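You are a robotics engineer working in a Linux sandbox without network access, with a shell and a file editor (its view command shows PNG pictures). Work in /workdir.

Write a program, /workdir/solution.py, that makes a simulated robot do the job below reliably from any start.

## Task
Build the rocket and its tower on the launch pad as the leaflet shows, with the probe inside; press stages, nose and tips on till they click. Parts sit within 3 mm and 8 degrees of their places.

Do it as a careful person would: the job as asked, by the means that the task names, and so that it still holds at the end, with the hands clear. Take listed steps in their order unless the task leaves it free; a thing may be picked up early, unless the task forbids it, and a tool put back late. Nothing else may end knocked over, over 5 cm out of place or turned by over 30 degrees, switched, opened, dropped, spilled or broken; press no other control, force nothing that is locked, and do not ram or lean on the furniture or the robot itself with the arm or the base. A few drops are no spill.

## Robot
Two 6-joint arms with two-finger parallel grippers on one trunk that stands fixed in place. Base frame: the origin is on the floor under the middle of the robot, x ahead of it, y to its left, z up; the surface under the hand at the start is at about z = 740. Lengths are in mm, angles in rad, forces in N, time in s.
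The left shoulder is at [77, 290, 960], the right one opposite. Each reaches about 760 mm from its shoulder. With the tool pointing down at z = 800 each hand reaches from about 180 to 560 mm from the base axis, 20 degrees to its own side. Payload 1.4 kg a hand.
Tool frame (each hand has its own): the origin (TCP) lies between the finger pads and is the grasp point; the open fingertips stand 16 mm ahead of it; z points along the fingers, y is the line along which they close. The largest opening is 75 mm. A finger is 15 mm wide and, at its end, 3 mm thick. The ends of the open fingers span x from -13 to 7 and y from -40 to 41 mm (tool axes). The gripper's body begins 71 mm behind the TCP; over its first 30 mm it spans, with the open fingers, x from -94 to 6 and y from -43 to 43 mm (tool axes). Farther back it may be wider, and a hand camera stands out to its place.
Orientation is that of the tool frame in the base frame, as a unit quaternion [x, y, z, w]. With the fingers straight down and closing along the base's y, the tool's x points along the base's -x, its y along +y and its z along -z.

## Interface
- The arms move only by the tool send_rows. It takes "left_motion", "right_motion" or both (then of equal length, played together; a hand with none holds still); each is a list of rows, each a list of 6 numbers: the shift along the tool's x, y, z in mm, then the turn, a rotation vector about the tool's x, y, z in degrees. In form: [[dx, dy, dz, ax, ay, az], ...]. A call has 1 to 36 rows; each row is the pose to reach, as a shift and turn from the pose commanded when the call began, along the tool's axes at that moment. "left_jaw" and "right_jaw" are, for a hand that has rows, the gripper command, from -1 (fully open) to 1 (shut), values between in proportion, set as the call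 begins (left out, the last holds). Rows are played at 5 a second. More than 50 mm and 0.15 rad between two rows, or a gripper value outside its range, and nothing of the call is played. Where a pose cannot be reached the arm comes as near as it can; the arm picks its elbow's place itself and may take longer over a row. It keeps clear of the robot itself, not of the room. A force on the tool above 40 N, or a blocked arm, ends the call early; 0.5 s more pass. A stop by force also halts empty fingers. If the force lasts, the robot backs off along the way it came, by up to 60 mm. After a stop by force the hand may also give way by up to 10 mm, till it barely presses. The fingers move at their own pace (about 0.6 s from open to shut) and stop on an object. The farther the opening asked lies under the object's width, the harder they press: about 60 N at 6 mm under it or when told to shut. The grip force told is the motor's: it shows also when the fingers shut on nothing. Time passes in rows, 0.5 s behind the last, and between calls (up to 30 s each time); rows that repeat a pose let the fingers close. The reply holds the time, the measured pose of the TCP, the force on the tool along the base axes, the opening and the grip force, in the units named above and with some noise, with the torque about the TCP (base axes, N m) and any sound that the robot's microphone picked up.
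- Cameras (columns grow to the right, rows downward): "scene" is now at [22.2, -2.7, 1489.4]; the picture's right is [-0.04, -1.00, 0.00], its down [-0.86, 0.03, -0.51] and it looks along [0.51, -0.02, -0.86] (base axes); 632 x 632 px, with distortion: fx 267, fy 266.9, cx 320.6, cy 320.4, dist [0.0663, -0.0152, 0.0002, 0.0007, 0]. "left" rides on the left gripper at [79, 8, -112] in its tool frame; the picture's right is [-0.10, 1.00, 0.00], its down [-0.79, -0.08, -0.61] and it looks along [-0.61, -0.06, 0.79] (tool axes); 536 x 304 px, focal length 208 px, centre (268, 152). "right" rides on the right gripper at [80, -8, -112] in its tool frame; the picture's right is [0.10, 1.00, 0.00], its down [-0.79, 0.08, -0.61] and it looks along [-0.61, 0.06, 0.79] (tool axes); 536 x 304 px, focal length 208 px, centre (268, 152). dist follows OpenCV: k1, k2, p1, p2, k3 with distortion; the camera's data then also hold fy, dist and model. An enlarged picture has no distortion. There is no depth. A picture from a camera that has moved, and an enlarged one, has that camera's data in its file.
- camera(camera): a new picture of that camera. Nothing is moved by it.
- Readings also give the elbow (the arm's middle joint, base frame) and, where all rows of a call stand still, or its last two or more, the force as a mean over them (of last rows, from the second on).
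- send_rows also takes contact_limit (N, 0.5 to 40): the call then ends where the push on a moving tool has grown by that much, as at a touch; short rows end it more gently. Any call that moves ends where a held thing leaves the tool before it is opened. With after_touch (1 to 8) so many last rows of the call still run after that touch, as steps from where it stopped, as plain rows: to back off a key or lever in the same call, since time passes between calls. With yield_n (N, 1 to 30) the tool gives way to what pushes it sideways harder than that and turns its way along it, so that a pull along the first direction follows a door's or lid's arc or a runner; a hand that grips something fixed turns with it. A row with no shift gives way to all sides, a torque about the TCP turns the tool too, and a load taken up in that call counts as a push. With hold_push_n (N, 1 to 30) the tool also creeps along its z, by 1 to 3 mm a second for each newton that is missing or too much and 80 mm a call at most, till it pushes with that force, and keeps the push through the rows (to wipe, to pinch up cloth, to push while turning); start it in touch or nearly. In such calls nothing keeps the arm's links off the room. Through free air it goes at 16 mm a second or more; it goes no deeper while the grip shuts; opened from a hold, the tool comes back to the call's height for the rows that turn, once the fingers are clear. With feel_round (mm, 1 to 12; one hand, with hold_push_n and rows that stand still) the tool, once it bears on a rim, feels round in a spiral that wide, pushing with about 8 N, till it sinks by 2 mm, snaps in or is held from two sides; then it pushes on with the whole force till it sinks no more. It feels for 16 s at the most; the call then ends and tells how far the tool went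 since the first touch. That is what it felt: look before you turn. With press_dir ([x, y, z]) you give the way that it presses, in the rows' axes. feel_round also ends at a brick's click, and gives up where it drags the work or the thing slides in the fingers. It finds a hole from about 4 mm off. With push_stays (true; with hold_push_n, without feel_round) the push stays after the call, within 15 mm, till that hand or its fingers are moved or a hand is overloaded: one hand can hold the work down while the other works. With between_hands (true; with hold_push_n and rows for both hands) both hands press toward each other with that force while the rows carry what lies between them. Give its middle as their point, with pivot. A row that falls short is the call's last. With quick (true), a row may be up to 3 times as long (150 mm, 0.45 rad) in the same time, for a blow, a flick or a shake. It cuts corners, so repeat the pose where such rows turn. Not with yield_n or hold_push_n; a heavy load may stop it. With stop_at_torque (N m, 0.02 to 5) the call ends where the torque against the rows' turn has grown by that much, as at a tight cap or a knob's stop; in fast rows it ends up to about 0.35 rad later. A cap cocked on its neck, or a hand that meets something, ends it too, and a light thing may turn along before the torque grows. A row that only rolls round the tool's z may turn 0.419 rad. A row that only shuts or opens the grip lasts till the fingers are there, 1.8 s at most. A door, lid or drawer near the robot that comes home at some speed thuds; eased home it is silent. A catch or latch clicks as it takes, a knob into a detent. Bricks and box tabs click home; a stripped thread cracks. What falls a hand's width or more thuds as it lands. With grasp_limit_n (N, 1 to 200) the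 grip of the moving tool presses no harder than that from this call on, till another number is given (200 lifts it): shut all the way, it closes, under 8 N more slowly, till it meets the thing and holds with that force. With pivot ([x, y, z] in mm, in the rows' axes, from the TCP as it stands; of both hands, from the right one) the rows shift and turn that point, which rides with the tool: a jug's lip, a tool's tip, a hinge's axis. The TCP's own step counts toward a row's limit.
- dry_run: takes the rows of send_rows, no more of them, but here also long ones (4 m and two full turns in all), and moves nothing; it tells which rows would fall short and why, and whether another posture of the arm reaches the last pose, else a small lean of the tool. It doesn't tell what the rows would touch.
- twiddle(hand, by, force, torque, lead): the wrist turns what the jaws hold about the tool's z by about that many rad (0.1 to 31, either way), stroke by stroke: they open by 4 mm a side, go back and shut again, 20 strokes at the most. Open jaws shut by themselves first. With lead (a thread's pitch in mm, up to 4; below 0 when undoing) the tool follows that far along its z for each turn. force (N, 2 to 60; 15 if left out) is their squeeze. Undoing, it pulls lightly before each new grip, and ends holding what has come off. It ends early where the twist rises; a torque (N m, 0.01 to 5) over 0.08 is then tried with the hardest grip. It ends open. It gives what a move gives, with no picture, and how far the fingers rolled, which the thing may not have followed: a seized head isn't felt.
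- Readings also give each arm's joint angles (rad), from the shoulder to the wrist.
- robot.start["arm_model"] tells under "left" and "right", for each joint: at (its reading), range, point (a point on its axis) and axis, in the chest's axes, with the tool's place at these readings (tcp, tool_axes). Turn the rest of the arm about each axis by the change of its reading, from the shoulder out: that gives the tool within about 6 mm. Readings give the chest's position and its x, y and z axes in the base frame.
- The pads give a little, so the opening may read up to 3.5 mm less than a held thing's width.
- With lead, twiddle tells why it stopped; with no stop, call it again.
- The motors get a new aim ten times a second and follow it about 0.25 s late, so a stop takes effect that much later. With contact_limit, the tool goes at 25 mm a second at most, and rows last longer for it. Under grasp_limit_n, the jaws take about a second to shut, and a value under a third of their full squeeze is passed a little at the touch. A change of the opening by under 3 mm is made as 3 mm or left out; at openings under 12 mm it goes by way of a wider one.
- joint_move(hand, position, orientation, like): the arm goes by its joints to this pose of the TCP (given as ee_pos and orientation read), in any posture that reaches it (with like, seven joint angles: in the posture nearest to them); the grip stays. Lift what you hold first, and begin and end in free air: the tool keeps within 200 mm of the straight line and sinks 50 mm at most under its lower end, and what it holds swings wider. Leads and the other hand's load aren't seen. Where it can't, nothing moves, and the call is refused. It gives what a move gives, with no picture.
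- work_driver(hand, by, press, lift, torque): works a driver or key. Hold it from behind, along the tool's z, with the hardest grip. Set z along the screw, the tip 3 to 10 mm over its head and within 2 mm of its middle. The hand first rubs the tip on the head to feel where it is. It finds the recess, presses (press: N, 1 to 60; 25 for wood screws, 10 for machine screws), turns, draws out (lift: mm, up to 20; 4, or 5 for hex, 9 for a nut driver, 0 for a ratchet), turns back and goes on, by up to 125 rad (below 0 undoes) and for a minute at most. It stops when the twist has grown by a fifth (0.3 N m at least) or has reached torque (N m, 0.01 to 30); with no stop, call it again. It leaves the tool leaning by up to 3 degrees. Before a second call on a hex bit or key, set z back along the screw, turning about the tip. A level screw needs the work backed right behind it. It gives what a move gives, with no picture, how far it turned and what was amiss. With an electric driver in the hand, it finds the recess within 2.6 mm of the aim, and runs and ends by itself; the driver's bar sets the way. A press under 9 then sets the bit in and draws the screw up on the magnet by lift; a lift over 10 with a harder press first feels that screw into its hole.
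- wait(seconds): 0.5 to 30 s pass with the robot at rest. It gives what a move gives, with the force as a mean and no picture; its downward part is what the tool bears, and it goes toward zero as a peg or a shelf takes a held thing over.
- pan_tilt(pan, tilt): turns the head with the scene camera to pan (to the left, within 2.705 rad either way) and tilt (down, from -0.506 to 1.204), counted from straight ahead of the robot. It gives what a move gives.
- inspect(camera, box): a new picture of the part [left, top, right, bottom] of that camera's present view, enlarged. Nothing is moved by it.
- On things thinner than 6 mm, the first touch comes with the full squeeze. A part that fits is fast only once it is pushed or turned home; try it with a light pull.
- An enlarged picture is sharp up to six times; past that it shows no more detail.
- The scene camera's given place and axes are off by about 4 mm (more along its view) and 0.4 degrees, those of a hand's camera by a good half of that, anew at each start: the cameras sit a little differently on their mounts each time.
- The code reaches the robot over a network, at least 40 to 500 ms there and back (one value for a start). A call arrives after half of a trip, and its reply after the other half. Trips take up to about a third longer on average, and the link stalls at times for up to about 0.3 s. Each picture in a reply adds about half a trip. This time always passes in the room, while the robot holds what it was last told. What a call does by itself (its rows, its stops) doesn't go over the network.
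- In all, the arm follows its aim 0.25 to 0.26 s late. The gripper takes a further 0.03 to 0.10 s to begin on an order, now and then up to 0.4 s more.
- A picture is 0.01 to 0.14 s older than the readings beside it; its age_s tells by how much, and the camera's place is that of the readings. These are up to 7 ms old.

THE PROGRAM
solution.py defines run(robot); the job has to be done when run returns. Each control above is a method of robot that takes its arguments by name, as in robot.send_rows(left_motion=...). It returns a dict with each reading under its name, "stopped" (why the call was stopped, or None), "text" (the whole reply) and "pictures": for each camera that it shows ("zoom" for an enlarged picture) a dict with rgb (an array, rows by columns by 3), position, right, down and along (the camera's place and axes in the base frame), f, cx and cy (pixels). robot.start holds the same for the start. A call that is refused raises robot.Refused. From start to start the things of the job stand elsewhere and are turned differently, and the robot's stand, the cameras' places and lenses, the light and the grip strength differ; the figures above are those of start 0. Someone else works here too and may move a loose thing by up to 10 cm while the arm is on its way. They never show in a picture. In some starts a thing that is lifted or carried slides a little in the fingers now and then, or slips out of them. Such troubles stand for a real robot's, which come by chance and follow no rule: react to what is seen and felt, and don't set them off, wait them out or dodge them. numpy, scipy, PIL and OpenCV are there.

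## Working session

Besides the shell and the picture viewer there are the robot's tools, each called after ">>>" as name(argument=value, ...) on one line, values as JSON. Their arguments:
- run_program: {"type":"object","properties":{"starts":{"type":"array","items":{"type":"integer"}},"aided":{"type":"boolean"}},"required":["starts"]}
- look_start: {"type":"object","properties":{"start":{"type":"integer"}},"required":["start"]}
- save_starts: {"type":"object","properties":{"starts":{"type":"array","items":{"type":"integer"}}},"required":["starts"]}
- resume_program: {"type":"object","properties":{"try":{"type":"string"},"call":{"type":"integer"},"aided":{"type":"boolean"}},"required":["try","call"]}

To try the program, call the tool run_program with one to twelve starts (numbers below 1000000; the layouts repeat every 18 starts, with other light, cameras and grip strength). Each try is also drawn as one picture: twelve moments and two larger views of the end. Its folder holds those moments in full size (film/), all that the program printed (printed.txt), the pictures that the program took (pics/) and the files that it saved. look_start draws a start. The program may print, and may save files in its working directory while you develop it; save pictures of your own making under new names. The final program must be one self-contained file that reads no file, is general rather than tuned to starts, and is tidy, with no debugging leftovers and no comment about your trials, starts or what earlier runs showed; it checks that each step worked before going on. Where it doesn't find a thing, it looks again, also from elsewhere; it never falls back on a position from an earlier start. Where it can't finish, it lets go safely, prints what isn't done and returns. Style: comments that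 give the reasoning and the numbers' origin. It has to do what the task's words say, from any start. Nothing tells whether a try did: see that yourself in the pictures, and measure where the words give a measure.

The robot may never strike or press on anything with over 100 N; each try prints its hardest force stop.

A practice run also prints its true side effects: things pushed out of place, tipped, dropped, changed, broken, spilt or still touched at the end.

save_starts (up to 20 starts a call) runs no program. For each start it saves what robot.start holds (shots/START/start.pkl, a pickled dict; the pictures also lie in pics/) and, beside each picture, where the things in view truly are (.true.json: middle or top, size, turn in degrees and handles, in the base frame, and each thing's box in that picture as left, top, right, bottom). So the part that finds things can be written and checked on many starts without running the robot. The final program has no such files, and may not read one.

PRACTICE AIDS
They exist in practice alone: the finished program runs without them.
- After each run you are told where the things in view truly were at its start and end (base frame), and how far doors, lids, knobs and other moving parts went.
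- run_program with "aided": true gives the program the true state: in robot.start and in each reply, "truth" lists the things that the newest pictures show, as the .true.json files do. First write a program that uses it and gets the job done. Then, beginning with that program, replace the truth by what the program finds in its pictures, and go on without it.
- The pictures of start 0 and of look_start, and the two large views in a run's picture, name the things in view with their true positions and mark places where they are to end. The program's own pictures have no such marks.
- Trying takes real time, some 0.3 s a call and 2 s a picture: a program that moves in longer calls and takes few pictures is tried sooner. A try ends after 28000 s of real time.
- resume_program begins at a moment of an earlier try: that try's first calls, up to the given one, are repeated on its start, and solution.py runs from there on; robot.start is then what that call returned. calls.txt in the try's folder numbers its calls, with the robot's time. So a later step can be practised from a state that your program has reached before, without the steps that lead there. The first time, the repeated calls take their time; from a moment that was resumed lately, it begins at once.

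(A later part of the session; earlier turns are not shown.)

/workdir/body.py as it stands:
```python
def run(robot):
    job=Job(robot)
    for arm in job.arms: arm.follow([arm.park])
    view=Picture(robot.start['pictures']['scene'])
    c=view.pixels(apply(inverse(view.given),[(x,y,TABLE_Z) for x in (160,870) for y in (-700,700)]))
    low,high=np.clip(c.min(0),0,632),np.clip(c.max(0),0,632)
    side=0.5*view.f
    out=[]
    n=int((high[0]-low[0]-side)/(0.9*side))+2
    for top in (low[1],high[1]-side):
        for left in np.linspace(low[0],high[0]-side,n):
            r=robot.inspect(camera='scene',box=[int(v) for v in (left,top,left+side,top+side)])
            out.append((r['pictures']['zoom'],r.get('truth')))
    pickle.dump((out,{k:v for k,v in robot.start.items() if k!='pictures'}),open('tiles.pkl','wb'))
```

```bash
cd /workdir && ls && wc -l src/*.py hooks.py body.py && cat mk2.sh lib.py && cat src/p0_head.py src/p1_shapes.py
```

```text
__pycache__
bak
body.py
bundle.py
dev.py
dims.py
hooks.py
kin.py
kin_test.py
lib.py
mk.sh
mk2.sh
mont.py
pics
plot.py
runs
shots
solution.py
src
start0
t1.py
t10.py
t11.py
t2.py
t20.py
t21.py
t22.py
t23.py
t24.py
t25.py
t26.py
t27.py
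t28.py
t3.py
t4.py
t5.py
t6.py
t7.py
t8.py
t9.py
tiles
tmp
tools.py
truth.py
   77 src/p0_head.py
  161 src/p1_shapes.py
  118 src/p2_kinematics.py
  142 src/p3_edges.py
  190 src/p4_parts.py
  159 src/p5_belief.py
  221 src/p6_arm.py
  163 src/p7_plan.py
  196 src/p8_find.py
  196 src/p9_job.py
   21 hooks.py
   14 body.py
 1658 total
#!/bin/bash
cd /workdir; cat src/p*.py hooks.py $1 > solution.py; python3 -m py_compile solution.py
import glob,pickle,time,os,sys
for _f in sorted(glob.glob('/workdir/src/p*.py')): exec(compile(open(_f).read(),_f,'exec'))
np.set_printoptions(precision=2,suppress=True,linewidth=170)
import collections
import itertools

import cv2
import numpy as np
from scipy.spatial import ConvexHull
from scipy.spatial.transform import Rotation

# ---------------------------------------------------------------------------
# Poses (4 x 4 matrices, mm) and twists (turn in rad, then shift in mm)
# ---------------------------------------------------------------------------

TABLE_Z = 740.0
DEG = np.pi / 180


def pose(R=None, t=(0, 0, 0)):
    T = np.eye(4)
    if R is not None:
        T[:3, :3] = R
    T[:3, 3] = t
    return T


def shift(x, y, z):
    return pose(t=(x, y, z))


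def rot(axis, angle):
    """A turn about the x (0), y (1) or z (2) axis."""
    T = np.eye(4)
    i, j = (axis + 1) % 3, (axis + 2) % 3
    T[i, i] = T[j, j] = np.cos(angle)
    T[j, i] = np.sin(angle)
    T[i, j] = -T[j, i]
    return T


def inverse(T):
    return pose(T[:3, :3].T, -T[:3, :3].T @ T[:3, 3])


def apply(T, points):
    return np.asarray(points, float) @ T[:3, :3].T + T[:3, 3]


def small_pose(twist):
    return pose(Rotation.from_rotvec(twist[:3]).as_matrix(), twist[3:])


def twist_of(T):
    return np.r_[Rotation.from_matrix(T[:3, :3]).as_rotvec(), T[:3, 3]]


def adjoint(T):
    """Takes a twist in the frame T to the same twist in T's parent frame."""
    A = np.zeros((6, 6))
    A[:3, :3] = A[3:, 3:] = T[:3, :3]
    A[3:, :3] = np.cross(T[:3, 3], T[:3, :3].T).T
    return A


def unit(v):
    return v / (np.linalg.norm(v, axis=-1, keepdims=True) + 1e-12)


def wrap(angle, period=2 * np.pi):
    return (angle + period / 2) % period - period / 2


def yaw_of(T):
    return np.arctan2(T[1, 0], T[0, 0])


def on_table(x, y, yaw=0.0):
    return shift(x, y, TABLE_Z) @ rot(2, yaw)


# ---------------------------------------------------------------------------
# Shapes: turned solids and convex blocks, which rays can hit and which have edges
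# ---------------------------------------------------------------------------

# Colours as the scene camera shows them in neutral light: on walls, which the wood tints, and on tops.
# UNKNOWN stands for whatever has no one colour (a lattice, print, the room).
(UNKNOWN, WOOD, WHITE, RED, BLUE, BLACK, YELLOW, NAVY, SILVER, SLATE, GREY, RUBBER, GOLD) = range(13)
WALLS = np.array([(0, 0, 0), (108, 77, 52), (159, 149, 143), (118, 36, 32), (41, 65, 121), (39, 32, 29),
                  (145, 111, 23), (40, 35, 44), (145, 144, 146), (64, 63, 68), (62, 60, 63), (35, 34, 35),
                  (135, 98, 31)], np.float32)
TOPS = np.array([(0, 0, 0), (154, 113, 77), (220, 219, 218), (169, 44, 46), (51, 94, 180), (56, 55, 56),
                 (220, 183, 46), (36, 40, 66), (171, 170, 173), (92, 93, 101), (108, 106, 112), (48, 47, 48),
                 (205, 163, 74)], np.float32)
EDGE_STEP = 1.6     # mm between the points at which an edge is looked for


def fractions(length):
    n = int(length / EDGE_STEP + 0.37) + 1
    return (np.arange(n) + 0.5) / n


class Turned:
    """A solid of revolution. Its outline runs from the axis at the bottom out, up and back in;
    each (radius, height, colour) gives the colour of the stretch that ends there."""

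    def __init__(self, outline, at=(0, 0)):
        self.r, self.z, colour = np.array(outline, float).T
        self.colour = colour[1:].astype(int)
        self.at = np.array([at[0], at[1], 0.0])
        self.dr, self.dz = np.diff(self.r), np.diff(self.z)

    def fixed_edges(self):
        """Rings where the colour changes or the outline bends by over 20 degrees."""
        slope = np.arctan2(self.dz, self.dr)
        for k in range(1, len(self.dr)):
            if self.colour[k] != self.colour[k - 1] or abs(wrap(slope[k] - slope[k - 1])) > 20 * DEG:
                a = 2 * np.pi * fractions(2 * np.pi * self.r[k])
                c, s = np.cos(a), np.sin(a)
                yield (np.c_[self.r[k] * c, self.r[k] * s, self.z[k] + 0 * a] + self.at,
                       np.c_[-s, c, 0 * a])

    def outline_edges(self, eye):
        """The lines along which the sight from `eye` grazes each conical stretch."""
        e = eye - self.at
        for r, z, dr, dz in zip(self.r, self.z, self.dr, self.dz):
            if dz < 1.5:
                continue
            cos = (r + dr * (e[2] - z) / dz) / (np.hypot(e[0], e[1]) + 1e-9)
            if abs(cos) < 1:
                s = fractions(np.hypot(dr, dz))[:, None]
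                for a in np.arctan2(e[1], e[0]) + np.arccos(cos) * np.array([-1, 1]):
                    along = np.array([dr * np.cos(a), dr * np.sin(a), dz])
                    foot = np.array([r * np.cos(a), r * np.sin(a), z]) + self.at
                    yield foot + s * along, np.tile(unit(along), (len(s), 1))

    def hit(self, eye, rays):
        """For each ray: distance to the first face it meets, that face's normal and its colour."""
        e = eye - self.at
        dx, dy, dw = rays.T[:, :, None]
        r, z, dr = self.r[:-1], self.z[:-1], self.dr
        flat = np.abs(self.dz) < 0.05
        dz = np.where(flat, 1.0, self.dz)
        r0, r1 = r + dr * (e[2] - z) / dz, dr * dw / dz     # the cone's radius along the ray
        a, b = dx * dx + dy * dy - r1 * r1, e[0] * dx + e[1] * dy - r0 * r1
        with np.errstate(invalid='ignore', divide='ignore'):
            root = np.sqrt(b * b - a * (e[0] ** 2 + e[1] ** 2 - r0 * r0))
            t = np.where(flat, (z - e[2]) / dw, (-b - np.sign(dz) * root) / a)
            s = np.where(flat, (np.hypot(e[0] + t * dx, e[1] + t * dy) - r) / (dr + 1e-9),
                         (e[2] + t * dw - z) / dz)
            t = np.where((s >= 0) & (s <= 1) & (t > 0), t, np.inf)
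        k = t.argmin(1)
        t = t.min(1)
        out = unit(e[:2] + np.where(np.isfinite(t), t, 0)[:, None] * rays[:, :2])
        return t, unit(np.c_[out * self.dz[k, None], -dr[k]]), self.colour[k]

    def corners(self):
        a = np.arange(12) * np.pi / 6
        return np.vstack([np.c_[r * np.cos(a), r * np.sin(a), z + 0 * a]
                          for r, z in zip(self.r, self.z)]) + self.at


class Block:
    """The convex hull of some points, in one colour."""

    def __init__(self, points, colour):
        self.points, self.colour = np.array(points, float), colour
        self.hull = ConvexHull(self.points)
        self.planes = np.unique(self.hull.equations.round(5), axis=0)

    def fixed_edges(self):
        """Creases of over 20 degrees."""
        hull, ends = self.hull, []
        for i, others in enumerate(hull.neighbors):
            for j in others[others > i]:
                if hull.equations[i, :3] @ hull.equations[j, :3] < np.cos(20 * DEG):
                    ends.append(sorted(set(hull.simplices[i]) & set(hull.simplices[j])))
        for a, b in self.points[sorted(ends)]:
            s = fractions(np.linalg.norm(b - a))[:, None]
            yield a + s * (b - a), np.tile(unit(b - a), (len(s), 1))

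    def outline_edges(self, eye):
        return ()

    def hit(self, eye, rays):
        rate = rays @ self.planes[:, :3].T + 1e-12
        t = -(self.planes[:, :3] @ eye + self.planes[:, 3]) / rate
        entry = np.where(rate < 0, t, -np.inf)
        t_in, t_out = entry.max(1), np.where(rate > 0, t, np.inf).min(1)
        return (np.where((t_in < t_out) & (t_in > 0), t_in, np.inf),
                self.planes[entry.argmax(1), :3], np.full(len(rays), self.colour))

    def corners(self):
        return self.points


def box(xs, ys, zs, colour, place=np.eye(4)):
    return Block(apply(place, list(itertools.product(xs, ys, zs))), colour)


def prism(outline, zs, colour, place=np.eye(4)):
    return Block(apply(place, [(x, y, z) for x, y in outline for z in zs]), colour)


def square_post(half, z0, z1, bevel, colour):
    """A square peg with a bevelled top."""
    return Block([(sx * h, sy * h, z) for sx in (-1, 1) for sy in (-1, 1)
                  for h, z in ((half, z0), (half, z1 - bevel), (half - bevel, z1))], colour)


QUARTERS = [rot(2, k * np.pi / 2) for k in range(4)]


class Shape:
    """Some solids that move together."""

    def __init__(self, solids):
        self.solids = solids
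        self.corners = np.vstack([s.corners() for s in solids])
        self.centre = (self.corners.min(0) + self.corners.max(0)) / 2
        self.radius = np.linalg.norm(self.corners - self.centre, axis=1).max() + 0.5
        edges = [e for s in solids if np.any(s.colour != UNKNOWN) for e in s.fixed_edges()]
        self.fixed = [np.vstack(part) for part in zip(*edges)] if edges else [np.zeros((0, 3))] * 2

    def edges(self, eye):
        """Points on all edges that may show from `eye`, and the edges' directions there."""
        edges = [self.fixed] + [e for s in self.solids for e in s.outline_edges(eye)]
        return [np.vstack(part) for part in zip(*edges)]

    def hit(self, eye, rays):
        return first_hit([solid.hit(eye, rays) for solid in self.solids])


def first_hit(hits):
    best, normal, colour = hits[0]
    for t, n, c in hits[1:]:
        nearer = t < best
        best[nearer], normal[nearer], colour[nearer] = t[nearer], n[nearer], c[nearer]
    return best, normal, colour
```

```bash
cd /workdir && cat src/p2_kinematics.py src/p3_edges.py
```

```text
# ---------------------------------------------------------------------------
# The arm: robot.start["arm_model"] in closed form. The joints q are the heading, three pitch
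# joints, the wrist's roll and its twist; poses are in the frame of the first joint.
# ---------------------------------------------------------------------------

Q_MIN = np.array([-2.0, -1.5, -1.25, -3.1, -1.53, -2.05])   # the elbow stays 5 degrees from straight
Q_MAX = np.array([2.0, 2.05, 1.48, -0.035, 1.53, 2.05])
AXES = (2, 1, 1, 1, 0, 2)
LINKS = np.array([(20, 0, 0), (0, 0, 264), (245, 0, 60), (0, 0, -74), (0, 0, 0), (-44, 0, -166.3)], float)
FULL_OPENING = 75.0
TOOL_DOWN = np.diag([-1.0, 1.0, -1.0, 1.0])
PINCH = np.array([0.5, 0.0, 9.0])       # the middle of the fingers' last 15 mm, in the tool frame


def joint_frames(q):
    """For joints (..., 6): the frames (..., 7, 4, 4) of the six joints and of the tool."""
    q = np.asarray(q, float)
    frames = np.empty(q.shape[:-1] + (7, 4, 4))
    T = np.broadcast_to(np.eye(4), q.shape[:-1] + (4, 4)).copy()
    for k, axis in enumerate(AXES):
        i, j = (axis + 1) % 3, (axis + 2) % 3
        c, s = np.cos(q[..., k, None]), np.sin(q[..., k, None])
        T[..., i], T[..., j] = c * T[..., i] + s * T[..., j], c * T[..., j] - s * T[..., i]
        frames[..., k, :, :] = T
        T[..., :3, 3] += T[..., :3, :3] @ LINKS[k]
    frames[..., 6, :, :] = T @ TOOL_DOWN
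    return frames


def forward(q):
    return joint_frames(q)[..., 6, :, :]


def backward(T):
    """Joints for tool poses (..., 4, 4), elbow up; NaN where the arm is too short."""
    R = T[..., :3, :3] * np.diag(TOOL_DOWN)[:3]
    wrist = T[..., :3, 3] - R @ LINKS[5]
    heading = np.arctan2(wrist[..., 1], wrist[..., 0])
    c, s = np.cos(heading)[..., None], np.sin(heading)[..., None]
    ahead, aside = c * R[..., 0, :] + s * R[..., 1, :], c * R[..., 1, :] - s * R[..., 0, :]
    pitch = np.arctan2(ahead[..., 2], R[..., 2, 2])
    x = np.hypot(wrist[..., 0], wrist[..., 1]) - LINKS[0, 0] - LINKS[3, 2] * np.sin(pitch)
    z = wrist[..., 2] - LINKS[3, 2] * np.cos(pitch)
    upper, fore = np.linalg.norm(LINKS[1:3], axis=1)
    with np.errstate(invalid='ignore'):
        bend = np.arccos((x * x + z * z - upper ** 2 - fore ** 2) / (2 * upper * fore))
    shoulder = np.arctan2(x, z) - np.arctan2(fore * np.sin(bend), upper + fore * np.cos(bend))
    elbow = bend - np.arctan2(LINKS[2, 0], LINKS[2, 2])
    return np.stack([heading, shoulder, elbow, pitch - shoulder - elbow,
                     -np.arcsin(np.clip(aside[..., 2], -1, 1)), np.arctan2(aside[..., 0], aside[..., 1])], -1)


def screws(q):
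    """The twist (6 x 6, one column a joint) that each joint gives the tool."""
    frames = joint_frames(q)
    axes = frames[range(6), :3, AXES]
    return np.vstack([axes.T, np.cross(frames[:6, :3, 3], axes).T])


def gravity_torques(q):
    """About what each joint carries (N m), with half a kilogram to a kilogram and a half a link."""
    frames = joint_frames(q)
    places = frames[:, :3, 3]
    centres = np.vstack([(places[:4] + places[1:5]) / 2, places[4], apply(frames[6], (-40, 0, -100))])
    weights = 9.81 * np.array([0, 1.5, 1.0, 0.5, 0.4, 0.75])
    loads = np.c_[-centres[:, 1], centres[:, 0], np.zeros((6, 3)), -np.ones(6)] * weights[:, None]
    return (screws(q).T * np.cumsum(loads[::-1], 0)[::-1]).sum(1) / 1000


def finger_back(z):
    """A finger is a wedge: straight at x = 7 on the camera's side, slanting on the other."""
    return np.interp(z, (-51, -39, 16), (-94, -60, -6))


def finger_thickness(z):
    return np.interp(z, (-60, 16), (27, 3))


def finger_balls():
    """Balls (x, y from the inner face, z, radius) that fill a finger."""
    balls = []
    for z, n in ((14.5, 3), (9, 4), (3, 4), (-4, 4), (-12, 4), (-21, 4), (-31, 4), (-43, 4), (-57, 5)):
        r = finger_thickness(z) / 2
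        balls += [(x, r, z, r) for x in np.linspace(7.5 - 0.8 * r, finger_back(z) + 0.8 * r, n)]
    return np.array(balls)


FINGER_BALLS = finger_balls()
# The gripper's plate and motors, and the camera on its stalk (tool frame).
HAND_BALLS = np.array([(x, y, -80, 17) for x in (-4, -28, -52, -76) for y in (-30, 0, 30)]
                      + [(-46, 0, z, 34) for z in (-108, -138, -166)] + [(-70, 0, -98, 22)]
                      + [(x, 0, -115, 10) for x in (8, 26, 44, 62)] + [(85, 0, -118, 19)], float)
# Balls along the links: (joint frame, x, y, z, radius).
LINK_BALLS = np.array([(3, 0, 0, 0, 48), (3, 0, 0, -45, 42), (3, 45, 0, -74, 38), (3, 80, 0, -74, 38)]
                      + [(2, x, 0, 60, 42) for x in (0, 50, 100, 150, 200)]
                      + [(1, 0, 0, z, 46) for z in (0, 60, 120, 180, 264)], float)


def hand_balls(tool, opening):
    """Centres (n, m, 3) and radii (m) of the balls that fill the hand at n tool poses."""
    local = np.zeros((len(tool), 2, len(FINGER_BALLS), 3)) + FINGER_BALLS[:, :3]
    local[..., 1] = (local[..., 1] + np.reshape(opening, (-1, 1, 1)) / 2) * [[1], [-1]]
    local = np.concatenate([local.reshape(len(tool), -1, 3), np.tile(HAND_BALLS[:, :3], (len(tool), 1, 1))], 1)
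    return (local @ tool[:, :3, :3].transpose(0, 2, 1) + tool[:, None, :3, 3],
            np.r_[FINGER_BALLS[:, 3], FINGER_BALLS[:, 3], HAND_BALLS[:, 3]])


def link_balls(shoulder, q):
    frames = (shoulder @ joint_frames(q))[:, LINK_BALLS[:, 0].astype(int)]
    return np.einsum('nmij,mj->nmi', frames[..., :3, :3], LINK_BALLS[:, 1:4]) + frames[..., :3, 3], LINK_BALLS[:, 4]


FINGER_SHAPES = [Shape([Block([(x, side * y, z) for z in (16, -50) for x in (7.3, finger_back(max(z, -39)))
                               for y in (0, finger_thickness(z))], RUBBER),
                        box((-94, 8), (0, side * 28), (-66, -44), UNKNOWN)]) for side in (1, -1)]
PALM_SHAPE = Shape([box((-94, 13), (-75, 75), (-90, -58), UNKNOWN)])



# ---------------------------------------------------------------------------
# Pictures: where a shape's edges should show, and where they do
# ---------------------------------------------------------------------------

class Picture:
    """A picture without distortion; `given` is the camera's pose as the robot reports it."""

    def __init__(self, data):
        self.rgb = np.asarray(data['rgb'], np.float32)
        self.f = data['f']
        self.centre = np.array([data['cx'], data['cy']]) - 0.5    # as array indices
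        self.size = np.array(self.rgb.shape[1::-1])
        axes = np.array([data['right'], data['down'], data['along']]).T
        self.given = pose(Rotation.from_matrix(axes).as_matrix(), data['position'])
        self.turn = np.eye(4)       # from the camera to the picture, where that is not as it was taken
        self.blurred = {}

    def lens(self):
        return np.array([[self.f, 0, self.centre[0]], [0, self.f, self.centre[1]], [0, 0, 1]])

    def pixels(self, points):
        """Pixels of points that are given in the camera's frame."""
        return self.centre + self.f * points[..., :2] / np.maximum(points[..., 2:], 1e-3)

    def rays(self, pixels):
        return unit(np.c_[(pixels - self.centre) / self.f, np.ones(len(pixels))])

    def inside(self, pixels, margin=0):
        return np.all((pixels >= margin) & (pixels <= self.size - 1 - margin), axis=-1)

    def sample(self, pixels, blur=0.6):
        """Colours at an (n, m, 2) array of pixels."""
        if blur not in self.blurred:
            self.blurred[blur] = cv2.GaussianBlur(self.rgb, (0, 0), blur)
        return cv2.remap(self.blurred[blur], pixels.astype(np.float32), None, cv2.INTER_LINEAR,
                         borderMode=cv2.BORDER_REPLICATE)


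def cast(things, eye, rays):
    """Follows rays (base frame) into a list of (shape, pose). Gives the distance, the index of
    the thing met (-1 for none), its colour's name and the colour to be expected in a picture."""
    with np.errstate(divide='ignore'):
        depth = np.where(rays[:, 2] < -0.02, (TABLE_Z - eye[2]) / rays[:, 2], np.inf)
    colour = np.where(np.isfinite(depth), WOOD, UNKNOWN)
    which, upward = np.full(len(rays), -1), np.ones(len(rays))
    for i, (shape, T) in enumerate(things):
        to_centre = apply(T, shape.centre) - eye
        near = np.flatnonzero(to_centre @ to_centre - np.maximum(rays @ to_centre, 0) ** 2 < shape.radius ** 2)
        if len(near):
            t, normal, c = shape.hit(apply(inverse(T), eye), rays[near] @ T[:3, :3])
            first = t < depth[near]
            k = near[first]
            depth[k], which[k], colour[k], upward[k] = t[first], i, c[first], normal[first] @ T[2, :3]
    return depth, which, colour, WALLS[colour] + (TOPS - WALLS)[colour] * upward[:, None]


class Edges:
    """The edge points of things[wanted] that show in a picture, each with the change of colour
    that is expected across it. Rays cast just to both sides of a point tell both."""

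    def __init__(self, picture, camera, things, wanted, spacing=3.0):
        eye, to_camera = camera[:3, 3], inverse(camera)
        found = [(np.zeros((0, 3)),) * 2 + (np.zeros(0, int),) * 2]
        for i in wanted:
            shape, T = things[i]
            centre = apply(to_camera @ T, shape.centre)
            reach = 2 * picture.f * shape.radius / max(centre[2] - shape.radius, 1)
            if centre[2] > -shape.radius and picture.inside(picture.pixels(centre), -reach):
                points, along = shape.edges(apply(inverse(T), eye))
                every = int(spacing * np.linalg.norm(centre) / picture.f / EDGE_STEP) + 1
                index = np.arange(0, len(points), every)
                found.append((points[index], along[index], np.full(len(index), i), index))
        self.picture = picture
        self.points, self.along, self.owner, self.index = (np.concatenate(part) for part in zip(*found))
        self.place(camera, [T for _, T in things])
        self.keep((self.seen[:, 2] > 25) & picture.inside(self.pixel, 2))

        distance = np.linalg.norm(self.seen, axis=1)
        aside = np.maximum(1.2, 0.3 * picture.f / distance)[:, None] * self.normal
        rays = picture.rays(np.vstack([self.pixel - aside, self.pixel + aside])) @ camera[:3, :3].T
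        depth, which, colour, rgb = (a.reshape(2, len(distance), *a.shape[1:]) for a in cast(things, eye, rays))
        slack = 1.0 + 7.0 * distance / picture.f + 0.02 * distance
        own = (which == self.owner) & (np.abs(depth - distance) < slack)
        # Either side may be lit more or less than expected, so a change of hue counts more than one of brightness.
        values, vectors = np.linalg.eigh(np.eye(3) + np.einsum('kni,knj->nij', rgb, rgb) / 85 ** 2)
        self.whiten = vectors / np.sqrt(values)[:, None]
        self.contrast = np.einsum('nc,ncd->nd', rgb[1] - rgb[0], self.whiten)
        self.keep(own.any(0) & (depth > distance - slack).all(0) & (colour != UNKNOWN).all(0)
                  & (np.linalg.norm(rgb[1] - rgb[0], axis=1) > 20))

    def keep(self, mask):
        for name, value in list(vars(self).items()):
            if isinstance(value, np.ndarray):
                setattr(self, name, value[mask])

    def place(self, camera, poses):
        """Projects the points for these poses of the camera and the things."""
        T = (inverse(camera) @ np.array(poses))[self.owner]
        self.seen = np.einsum('nij,nj->ni', T[:, :3, :3], self.points) + T[:, :3, 3]
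        ahead = self.seen + 0.1 * np.einsum('nij,nj->ni', T[:, :3, :3], self.along)
        self.pixel = self.picture.pixels(self.seen)
        self.normal = unit(self.picture.pixels(ahead) - self.pixel)[:, ::-1] * [-1, 1]

    def jacobian(self):
        """Pixels across the edge for a twist of its thing, taken in the camera's frame."""
        n, p = self.normal, self.seen
        g = np.c_[n, -(n * p[:, :2]).sum(1) / p[:, 2]] * self.picture.f / p[:, 2:]
        return np.c_[np.cross(p, g), g]

    def strength(self, change):
        """How much (n, m, 3) changes of colour look like the expected ones, from 0 to 1."""
        size = np.linalg.norm(self.contrast, axis=1)[:, None]
        along = np.maximum(np.einsum('nmc,nc->nm', change, self.contrast) / size, 0)
        alike = along / (np.linalg.norm(change, axis=2) + 0.5)
        return along * alike ** 2 / (along + 0.25 * size + 2)

    def match(self, reach):
        """Looks across each edge up to `reach` px. Gives the offset to the likeliest step of
        colour, and that step's strength."""
        step = 0.5 if reach <= 4 else 1.0 if reach <= 10 else 2.0
        s = np.arange(-int(reach / step) - 3, int(reach / step) + 4) * step
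        line = self.pixel[:, None] + s[:, None] * self.normal[:, None]
        tangent = max(1.0, step) * (self.normal[:, ::-1] * [1, -1])[:, None]
        colour = sum(self.picture.sample(line + k * tangent, max(0.6, step * 0.7)) for k in (-1, 0, 1)) / 3
        change, s = (colour[:, 4:] - colour[:, :-4]) @ self.whiten, s[2:-2]
        steep = np.einsum('nmc,nc->nm', change, self.contrast)
        peak = (steep[:, 1:-1] >= steep[:, :-2]) & (steep[:, 1:-1] > steep[:, 2:])
        strength = self.strength(change)[:, 1:-1] * peak * self.picture.inside(line[:, 3:-3], 1)
        k = (strength * np.exp(-0.5 * (s[1:-1] / reach) ** 2)).argmax(1)
        rows = np.arange(len(k))
        a, b, c = (steep[rows, k + j] for j in range(3))
        return s[k + 1] + step * np.clip(0.5 * (a - c) / (a - 2 * b + c - 1e-9), -0.5, 0.5), strength[rows, k]

    def score(self, pixels, width):
        """Mean strength of the edges when they are put at (n, m, 2) pixels, for each of the m."""
        aside = width * self.normal[:, None]
        blur = max(0.6, round(0.6 * width, 1))
        change = self.picture.sample(pixels + aside, blur) - self.picture.sample(pixels - aside, blur)
        return (self.strength(change @ self.whiten) * self.picture.inside(pixels)).mean(0)
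```

```bash
cd /workdir && cat src/p4_parts.py
```

```text
# ---------------------------------------------------------------------------
# The parts. Sizes are read off enlarged pictures; each frame has its origin under the part
# as it stands in the rocket, and z up.
# ---------------------------------------------------------------------------

SPINS = [rot(2, a * DEG) for a in range(0, 360, 10)]


def grips(width, points, headings=(0,)):
    """Tool poses that pinch a part at each (x, z), at every lean about the closing line; higher up
    where the fingertips' corners (7 mm from the pinch each way) would come within 3.5 mm of its foot."""
    return [(shift(x, 0, max(z, 3.5 + 7 * (np.cos(lean) + abs(np.sin(lean))))) @ rot(2, heading * DEG) @ rot(1, -lean)
             @ TOOL_DOWN @ shift(*-PINCH), width)
            for x, z in points for heading in headings for lean in np.arange(-180, 180, 7.5) * DEG]


def column(radius, top, x=0.0, y=0.0, half=(0.0, 0.0)):
    """An upright rounded box that a part fills: what the hand has to keep out of."""
    return (x, y, *half, radius, top)


def distances(points, room):
    """From each point (..., 3) to the nearest of some columns."""
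    x, y, yaw, half_x, half_y, radius, top = room.astype(np.float32).T
    px, py, pz = np.moveaxis(points.astype(np.float32), -1, 0)[..., None]
    dx, dy, c, s = px - x, py - y, np.cos(yaw), np.sin(yaw)
    a, b = np.maximum(np.abs(c * dx + s * dy) - half_x, 0), np.maximum(np.abs(c * dy - s * dx) - half_y, 0)
    a, b = np.maximum(np.sqrt(a * a + b * b) - radius, 0), np.maximum(pz - top, 0)
    return np.sqrt((a * a + b * b).min(-1, initial=1e8))


def stud(radius, z0, z1, colour):
    return [(radius, z0, colour), (radius, z1 - 1, colour), (radius - 1, z1, colour), (0, z1, colour)]


class Kind:
    """One sort of thing. `alike` are the turns after which it is the same; `lying` are its
    poses at rest on a table other than standing; `depth` is how far it slides into its seat."""

    def __init__(self, name, solids, columns, holds=(), alike=(np.eye(4),), lying=(), depth=0.0, clicks=False):
        self.name, self.shape, self.columns = name, Shape(solids), np.array(columns, float)
        holds = [(G, width) for G, width in holds if self.fits_in_hand(G, width)]
        self.grips = np.array([G for G, _ in holds]).reshape(-1, 4, 4)
        self.widths = np.array([width for _, width in holds])
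        self.alike, self.round = np.array(alike), alike is SPINS
        self.depth, self.clicks = depth, clicks
        self.height = self.shape.corners[:, 2].max()
        self.rests = [np.eye(4)]
        for R in lying:
            self.rests.append(shift(*-apply(R, self.shape.centre)[:2], -apply(R, self.shape.corners)[:, 2].min()) @ R)

    def fits_in_hand(self, G, width):
        """Do only the fingers' inner faces touch the part?"""
        centres, radii = hand_balls(G[None], width + 1)
        gaps = distances(centres[0], self.room(np.eye(4))) - radii
        return ((gaps > np.where(np.arange(len(radii)) < 2 * len(FINGER_BALLS), 0, 5)) | (centres[0, :, 2] < -radii - 5)).all()

    def nearest(self, T, goal):
        """T, turned by that one of the like turns which brings it nearest to `goal`."""
        return T @ self.alike[np.trace((inverse(goal) @ T @ self.alike)[:, :3, :3], axis1=1, axis2=2).argmax()]

    def room(self, T):
        """The columns that it fills at a pose, as (x, y, yaw, half length, half width, radius, top)."""
        if T[2, 2] > 0.97:
            c = self.columns
            return np.c_[apply(T, c[:, [0, 1, 5]])[:, :2], np.full(len(c), yaw_of(T)), c[:, 2:5], c[:, 5] + T[2, 3]]
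        heading = np.arctan2(T[1, 2], T[0, 2])
        corners = apply(rot(2, -heading) @ T, self.shape.corners)
        low, high = corners.min(0), corners.max(0)
        return np.array([[*apply(rot(2, heading), (low + high) / 2)[:2], heading, *(high - low)[:2] / 2, 0, high[2]]])


class Assembly:
    """Things that stand on one another, as one upright kind with one shape."""
    rests = alike = [np.eye(4)]

    def __init__(self, things):
        self.things, self.shape = things, self
        self.corners = np.vstack([apply(T, shape.corners) for shape, T in things])
        self.centre = (self.corners.min(0) + self.corners.max(0)) / 2
        self.radius = np.linalg.norm(self.corners - self.centre, axis=1).max() + 0.5

    def edges(self, eye):
        edges = [(shape.edges(apply(inverse(T), eye)), T) for shape, T in self.things]
        return (np.vstack([apply(T, points) for (points, _), T in edges]),
                np.vstack([along @ T[:3, :3].T for (_, along), T in edges]))

    def hit(self, eye, rays):
        hits = [(shape.hit(apply(inverse(T), eye), rays @ T[:3, :3]), T) for shape, T in self.things]
        return first_hit([(t, normal @ T[:3, :3].T, colour) for (t, normal, colour), T in hits])


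def tail_solids():
    """A nozzle, a core with the stud, and four sectors whose lips form the T-slots."""
    solids = [Turned([(0, 0, 0), (18.7, 0, BLACK), (18, 15, BLACK), (24, 15, WHITE), (24, 20, WHITE),
                      (12.7, 20, WHITE)] + stud(12.7, 59.5, 68, WHITE)[1:]),
              prism([apply(Q, (13.1, y, 0))[:2] for Q in QUARTERS for y in (-4.4, 4.4)], (20, 59.5), WHITE)]
    arc = np.linspace(np.arcsin(4.4 / 24), np.arccos(4.4 / 24), 12)
    for Q in QUARTERS:
        solids.append(prism([*(24 * np.c_[np.cos(arc), np.sin(arc)]), (13.1, 4.4), (4.4, 13.1)], (20, 59.5), WHITE, Q))
        solids += [prism([(20.4, 2.4 * s), (23.9, 2.4 * s), (23.6, 4.4 * s), (20.4, 4.4 * s)], (20, 58), WHITE, Q)
                   for s in (-1, 1)]
    return solids


PAD_TOP = 12.3
PINS = [apply(Q, (33.23, 33.23, 0))[:2] for Q in QUARTERS]
SOCKET_Y = 90.0
RACK_TOP = 6.0
RACK_ROWS = (-54, -18, 18, 54)
RACK_SLOTS = [shift(-23, y, RACK_TOP) for y in RACK_ROWS]
ON_SIDE = [rot(1, 90 * DEG)]

PAD = Kind('pad',
           [box((-73.6, 73.6), (-73.6, 111.7), (1.5, PAD_TOP), SLATE),
            box((-73.6, 73.6), (-73.6, 111.7), (0, 1.5), UNKNOWN), square_post(5.85, PAD_TOP, 25.6, 1, SLATE)]
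           + [Turned([(0, PAD_TOP, 0)] + stud(3.75, PAD_TOP, 30, SLATE), pin) for pin in PINS]
           + [box((12.25, 16.8), (-16.8, 16.8), (PAD_TOP, 25), SLATE, shift(0, SOCKET_Y, 0) @ Q) for Q in QUARTERS],
           [column(0, PAD_TOP, 0, 19, (74, 93)), column(0, 26, half=(6, 6)), column(0, 25, 0, SOCKET_Y, (17, 17))]
           + [column(4, 30, *pin) for pin in PINS])
RACK = Kind('rack',
            [box((-25.3, 26.3), (-72, 72), (0, RACK_TOP), GREY)]
            + [box((-11.4, 22.5), (y + 2.7 * s, y + 6.4 * s), (RACK_TOP, 16), GREY) for y in RACK_ROWS for s in (-1, 1)],
            [column(0, RACK_TOP, half=(26, 72))] + [column(0, 16, 5.5, y, (17, 6.4)) for y in RACK_ROWS])
TAIL = Kind('tail', tail_solids(), [column(24, 60), column(13, 68)],
            grips(48, [(0, 38)], (25, 35, 45, 55, 65)), QUARTERS, [rot(1, 90 * DEG) @ rot(2, 45 * DEG)], depth=13.6)
FIN = Kind('fin',
           [box((0, 5.9), (-4, 4), (0, 39), RED),
            Block([(x, y, z) for x, z in ((5.9, 0), (46, 0), (46, 13), (11, 39), (5.9, 39)) for y in (-2.05, 2.05)], RED)],
           [column(0, 39, 8, 0, (8, 4)), column(0, 35, 21, 0, (5, 2)), column(0, 28, 31, 0, (5, 2)),
            column(0, 20, 41, 0, (5, 2))],
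           grips(4.1, [(22, 23), (28, 22), (33, 21)], (0, 180)),
           lying=[rot(0, 88 * DEG), rot(0, -88 * DEG)], depth=40)
BOOSTER = Kind('booster',
               [Turned([(0, 0, 0), (10.6, 0, BLACK), (11.5, 18.7, BLACK), (12, 18.7, BLUE), (12, 53.5, BLUE),
                        (12, 59.7, WHITE), (12, 66, BLUE)] + stud(7.5, 66, 74, BLUE))],
               [column(12, 66), column(7.5, 74)], grips(24, [(0, 46), (0, 56)]), SPINS, ON_SIDE, depth=18)
TIP = Kind('tip',
           [Turned([(0, 0, 0), (12, 0, RED), (12, 7.5, RED), (10.4, 15, RED), (7.7, 20, RED), (3.8, 25, RED),
                    (1, 28.3, RED), (0, 28.3, RED)])],
           [column(12, 14), column(9.5, 21), column(5, 29)], grips(24, [(0, 11.5)]), SPINS, [rot(1, 108 * DEG)],
           depth=8, clicks=True)
LOWER_TANK = Kind('lower tank',
                  [Turned([(0, 0, 0), (24, 0, WHITE), (24, 29.8, WHITE), (24, 34.7, RED), (24, 37, WHITE),
                           (24, 42, RED), (24, 46, WHITE)] + stud(15, 46, 55, WHITE))],
                  [column(24, 46), column(15, 55)], grips(48, [(0, 22), (0, 32)]), SPINS, ON_SIDE,
                  depth=8.5, clicks=True)
COLLAR = Kind('collar',
              [Turned([(0, 0, 0), (24, 0, BLACK), (24, 8, BLACK), (20, 22, BLACK)] + stud(9, 22, 31, BLACK))],
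              [column(24, 14), column(22, 22), column(9, 31)], grips(48, [(0, 11.5)]), SPINS, [rot(1, 106 * DEG)],
              depth=9, clicks=True)
UPPER_TANK = Kind('upper tank',
                  [Turned([(0, 0, 0), (20, 0, BLUE), (20, 19.3, BLUE), (20, 26.2, WHITE), (20, 30, BLUE)]
                          + stud(16.55, 30, 38, BLUE)[:3]
                          + [(12.2, 38, BLUE), (11.2, 37, BLUE), (11.2, 30, BLUE), (0, 30, BLUE)])],
                  [column(20, 30), column(16.6, 38)], grips(40, [(0, 15)]), SPINS, ON_SIDE, depth=9, clicks=True)
PROBE = Kind('probe',
             [Turned([(0, 0, 0), (11, 0, GOLD), (11, 11.5, GOLD), (11, 17.4, NAVY), (11, 21, GOLD),
                      (3.3, 26, GOLD), (7, 29.5, SILVER), (7, 31, SILVER), (0, 31, SILVER)])],
             [column(11, 23), column(7, 31)], grips(22, [(0, 20), (0, 13)]), SPINS, ON_SIDE, depth=8)
NOSE = Kind('nose',
            [Turned([(0, 34, 0), (13.5, 34, UNKNOWN), (17, 21, UNKNOWN), (17, 0, GREY), (20, 0, WHITE), (20, 22, WHITE),
                     (16.9, 34.1, WHITE), (13, 42.5, RED), (8.5, 49.5, RED), (2, 56.5, RED), (0, 57, RED)])],
            [column(20, 30), column(17, 41), column(11, 52), column(5, 57)], grips(40, [(0, 13)]), SPINS,
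            [rot(1, 104.5 * DEG), rot(1, 114 * DEG)], depth=8, clicks=True)
TOWER = Kind('tower',
             [box((-12, 12), (-12, 12), (0, 11), YELLOW), box((-12, 12), (-12, 12), (135, 140), YELLOW),
              square_post(5, 140, 154, 1, YELLOW), box((-11.5, 11.5), (-11.5, 11.5), (11, 135), UNKNOWN)]
             + [box((9.5, 12), (9.5, 12), (11, 135), YELLOW, Q) for Q in QUARTERS],
             [column(0, 140, half=(12, 12)), column(0, 154, half=(5, 5))], grips(24, [(0, 85), (0, 102)]), QUARTERS,
             ON_SIDE, depth=13)
TOWER_ARM = Kind('tower arm',
                 [box((5.3, 11), (-11, 11), (0, 13), YELLOW, Q) for Q in QUARTERS]
                 + [box(xs, (-7, 7), (0, 11.2), BLACK if k % 2 else YELLOW)
                    for k, xs in enumerate(itertools.pairwise((11, 39.6, 44.6, 49.7, 54.7, 59.8, 64.8, 66)))],
                 [column(0, 13, half=(11, 11)), column(0, 11, 38.5, 0, (27.5, 7))],
                 grips(22, [(0, 11.5)], (0, 180)) + grips(14, [(26, 11.5), (45, 11.5)], (0, 180)),
                 lying=[rot(0, 180 * DEG), rot(0, 90 * DEG), rot(0, -90 * DEG)], depth=14)

# The leaflet, step by step: the part, the step that gave its seat (None: the pad), and its place there.
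# Of like parts the far ones come first, so that the hand need not reach over the near ones.
STEPS = ([(TAIL, None, shift(0, 0, PAD_TOP))]
         + [(FIN, 0, QUARTERS[k] @ shift(13.6, 0, 19)) for k in (0, 1, 3, 2)]
         + [(BOOSTER, None, shift(*PINS[k], PAD_TOP)) for k in (0, 3, 1, 2)]
         + [(TIP, 5 + k, shift(0, 0, 66)) for k in range(4)]
         + [(LOWER_TANK, 0, shift(0, 0, 59.7)), (COLLAR, 13, shift(0, 0, 46)), (UPPER_TANK, 14, shift(0, 0, 22)),
            (PROBE, 15, shift(0, 0, 30)), (NOSE, 15, shift(0, 0, 30)), (TOWER, None, shift(0, SOCKET_Y, PAD_TOP)),
            (TOWER_ARM, 18, shift(0, 0, 140) @ rot(2, -90 * DEG))])
```

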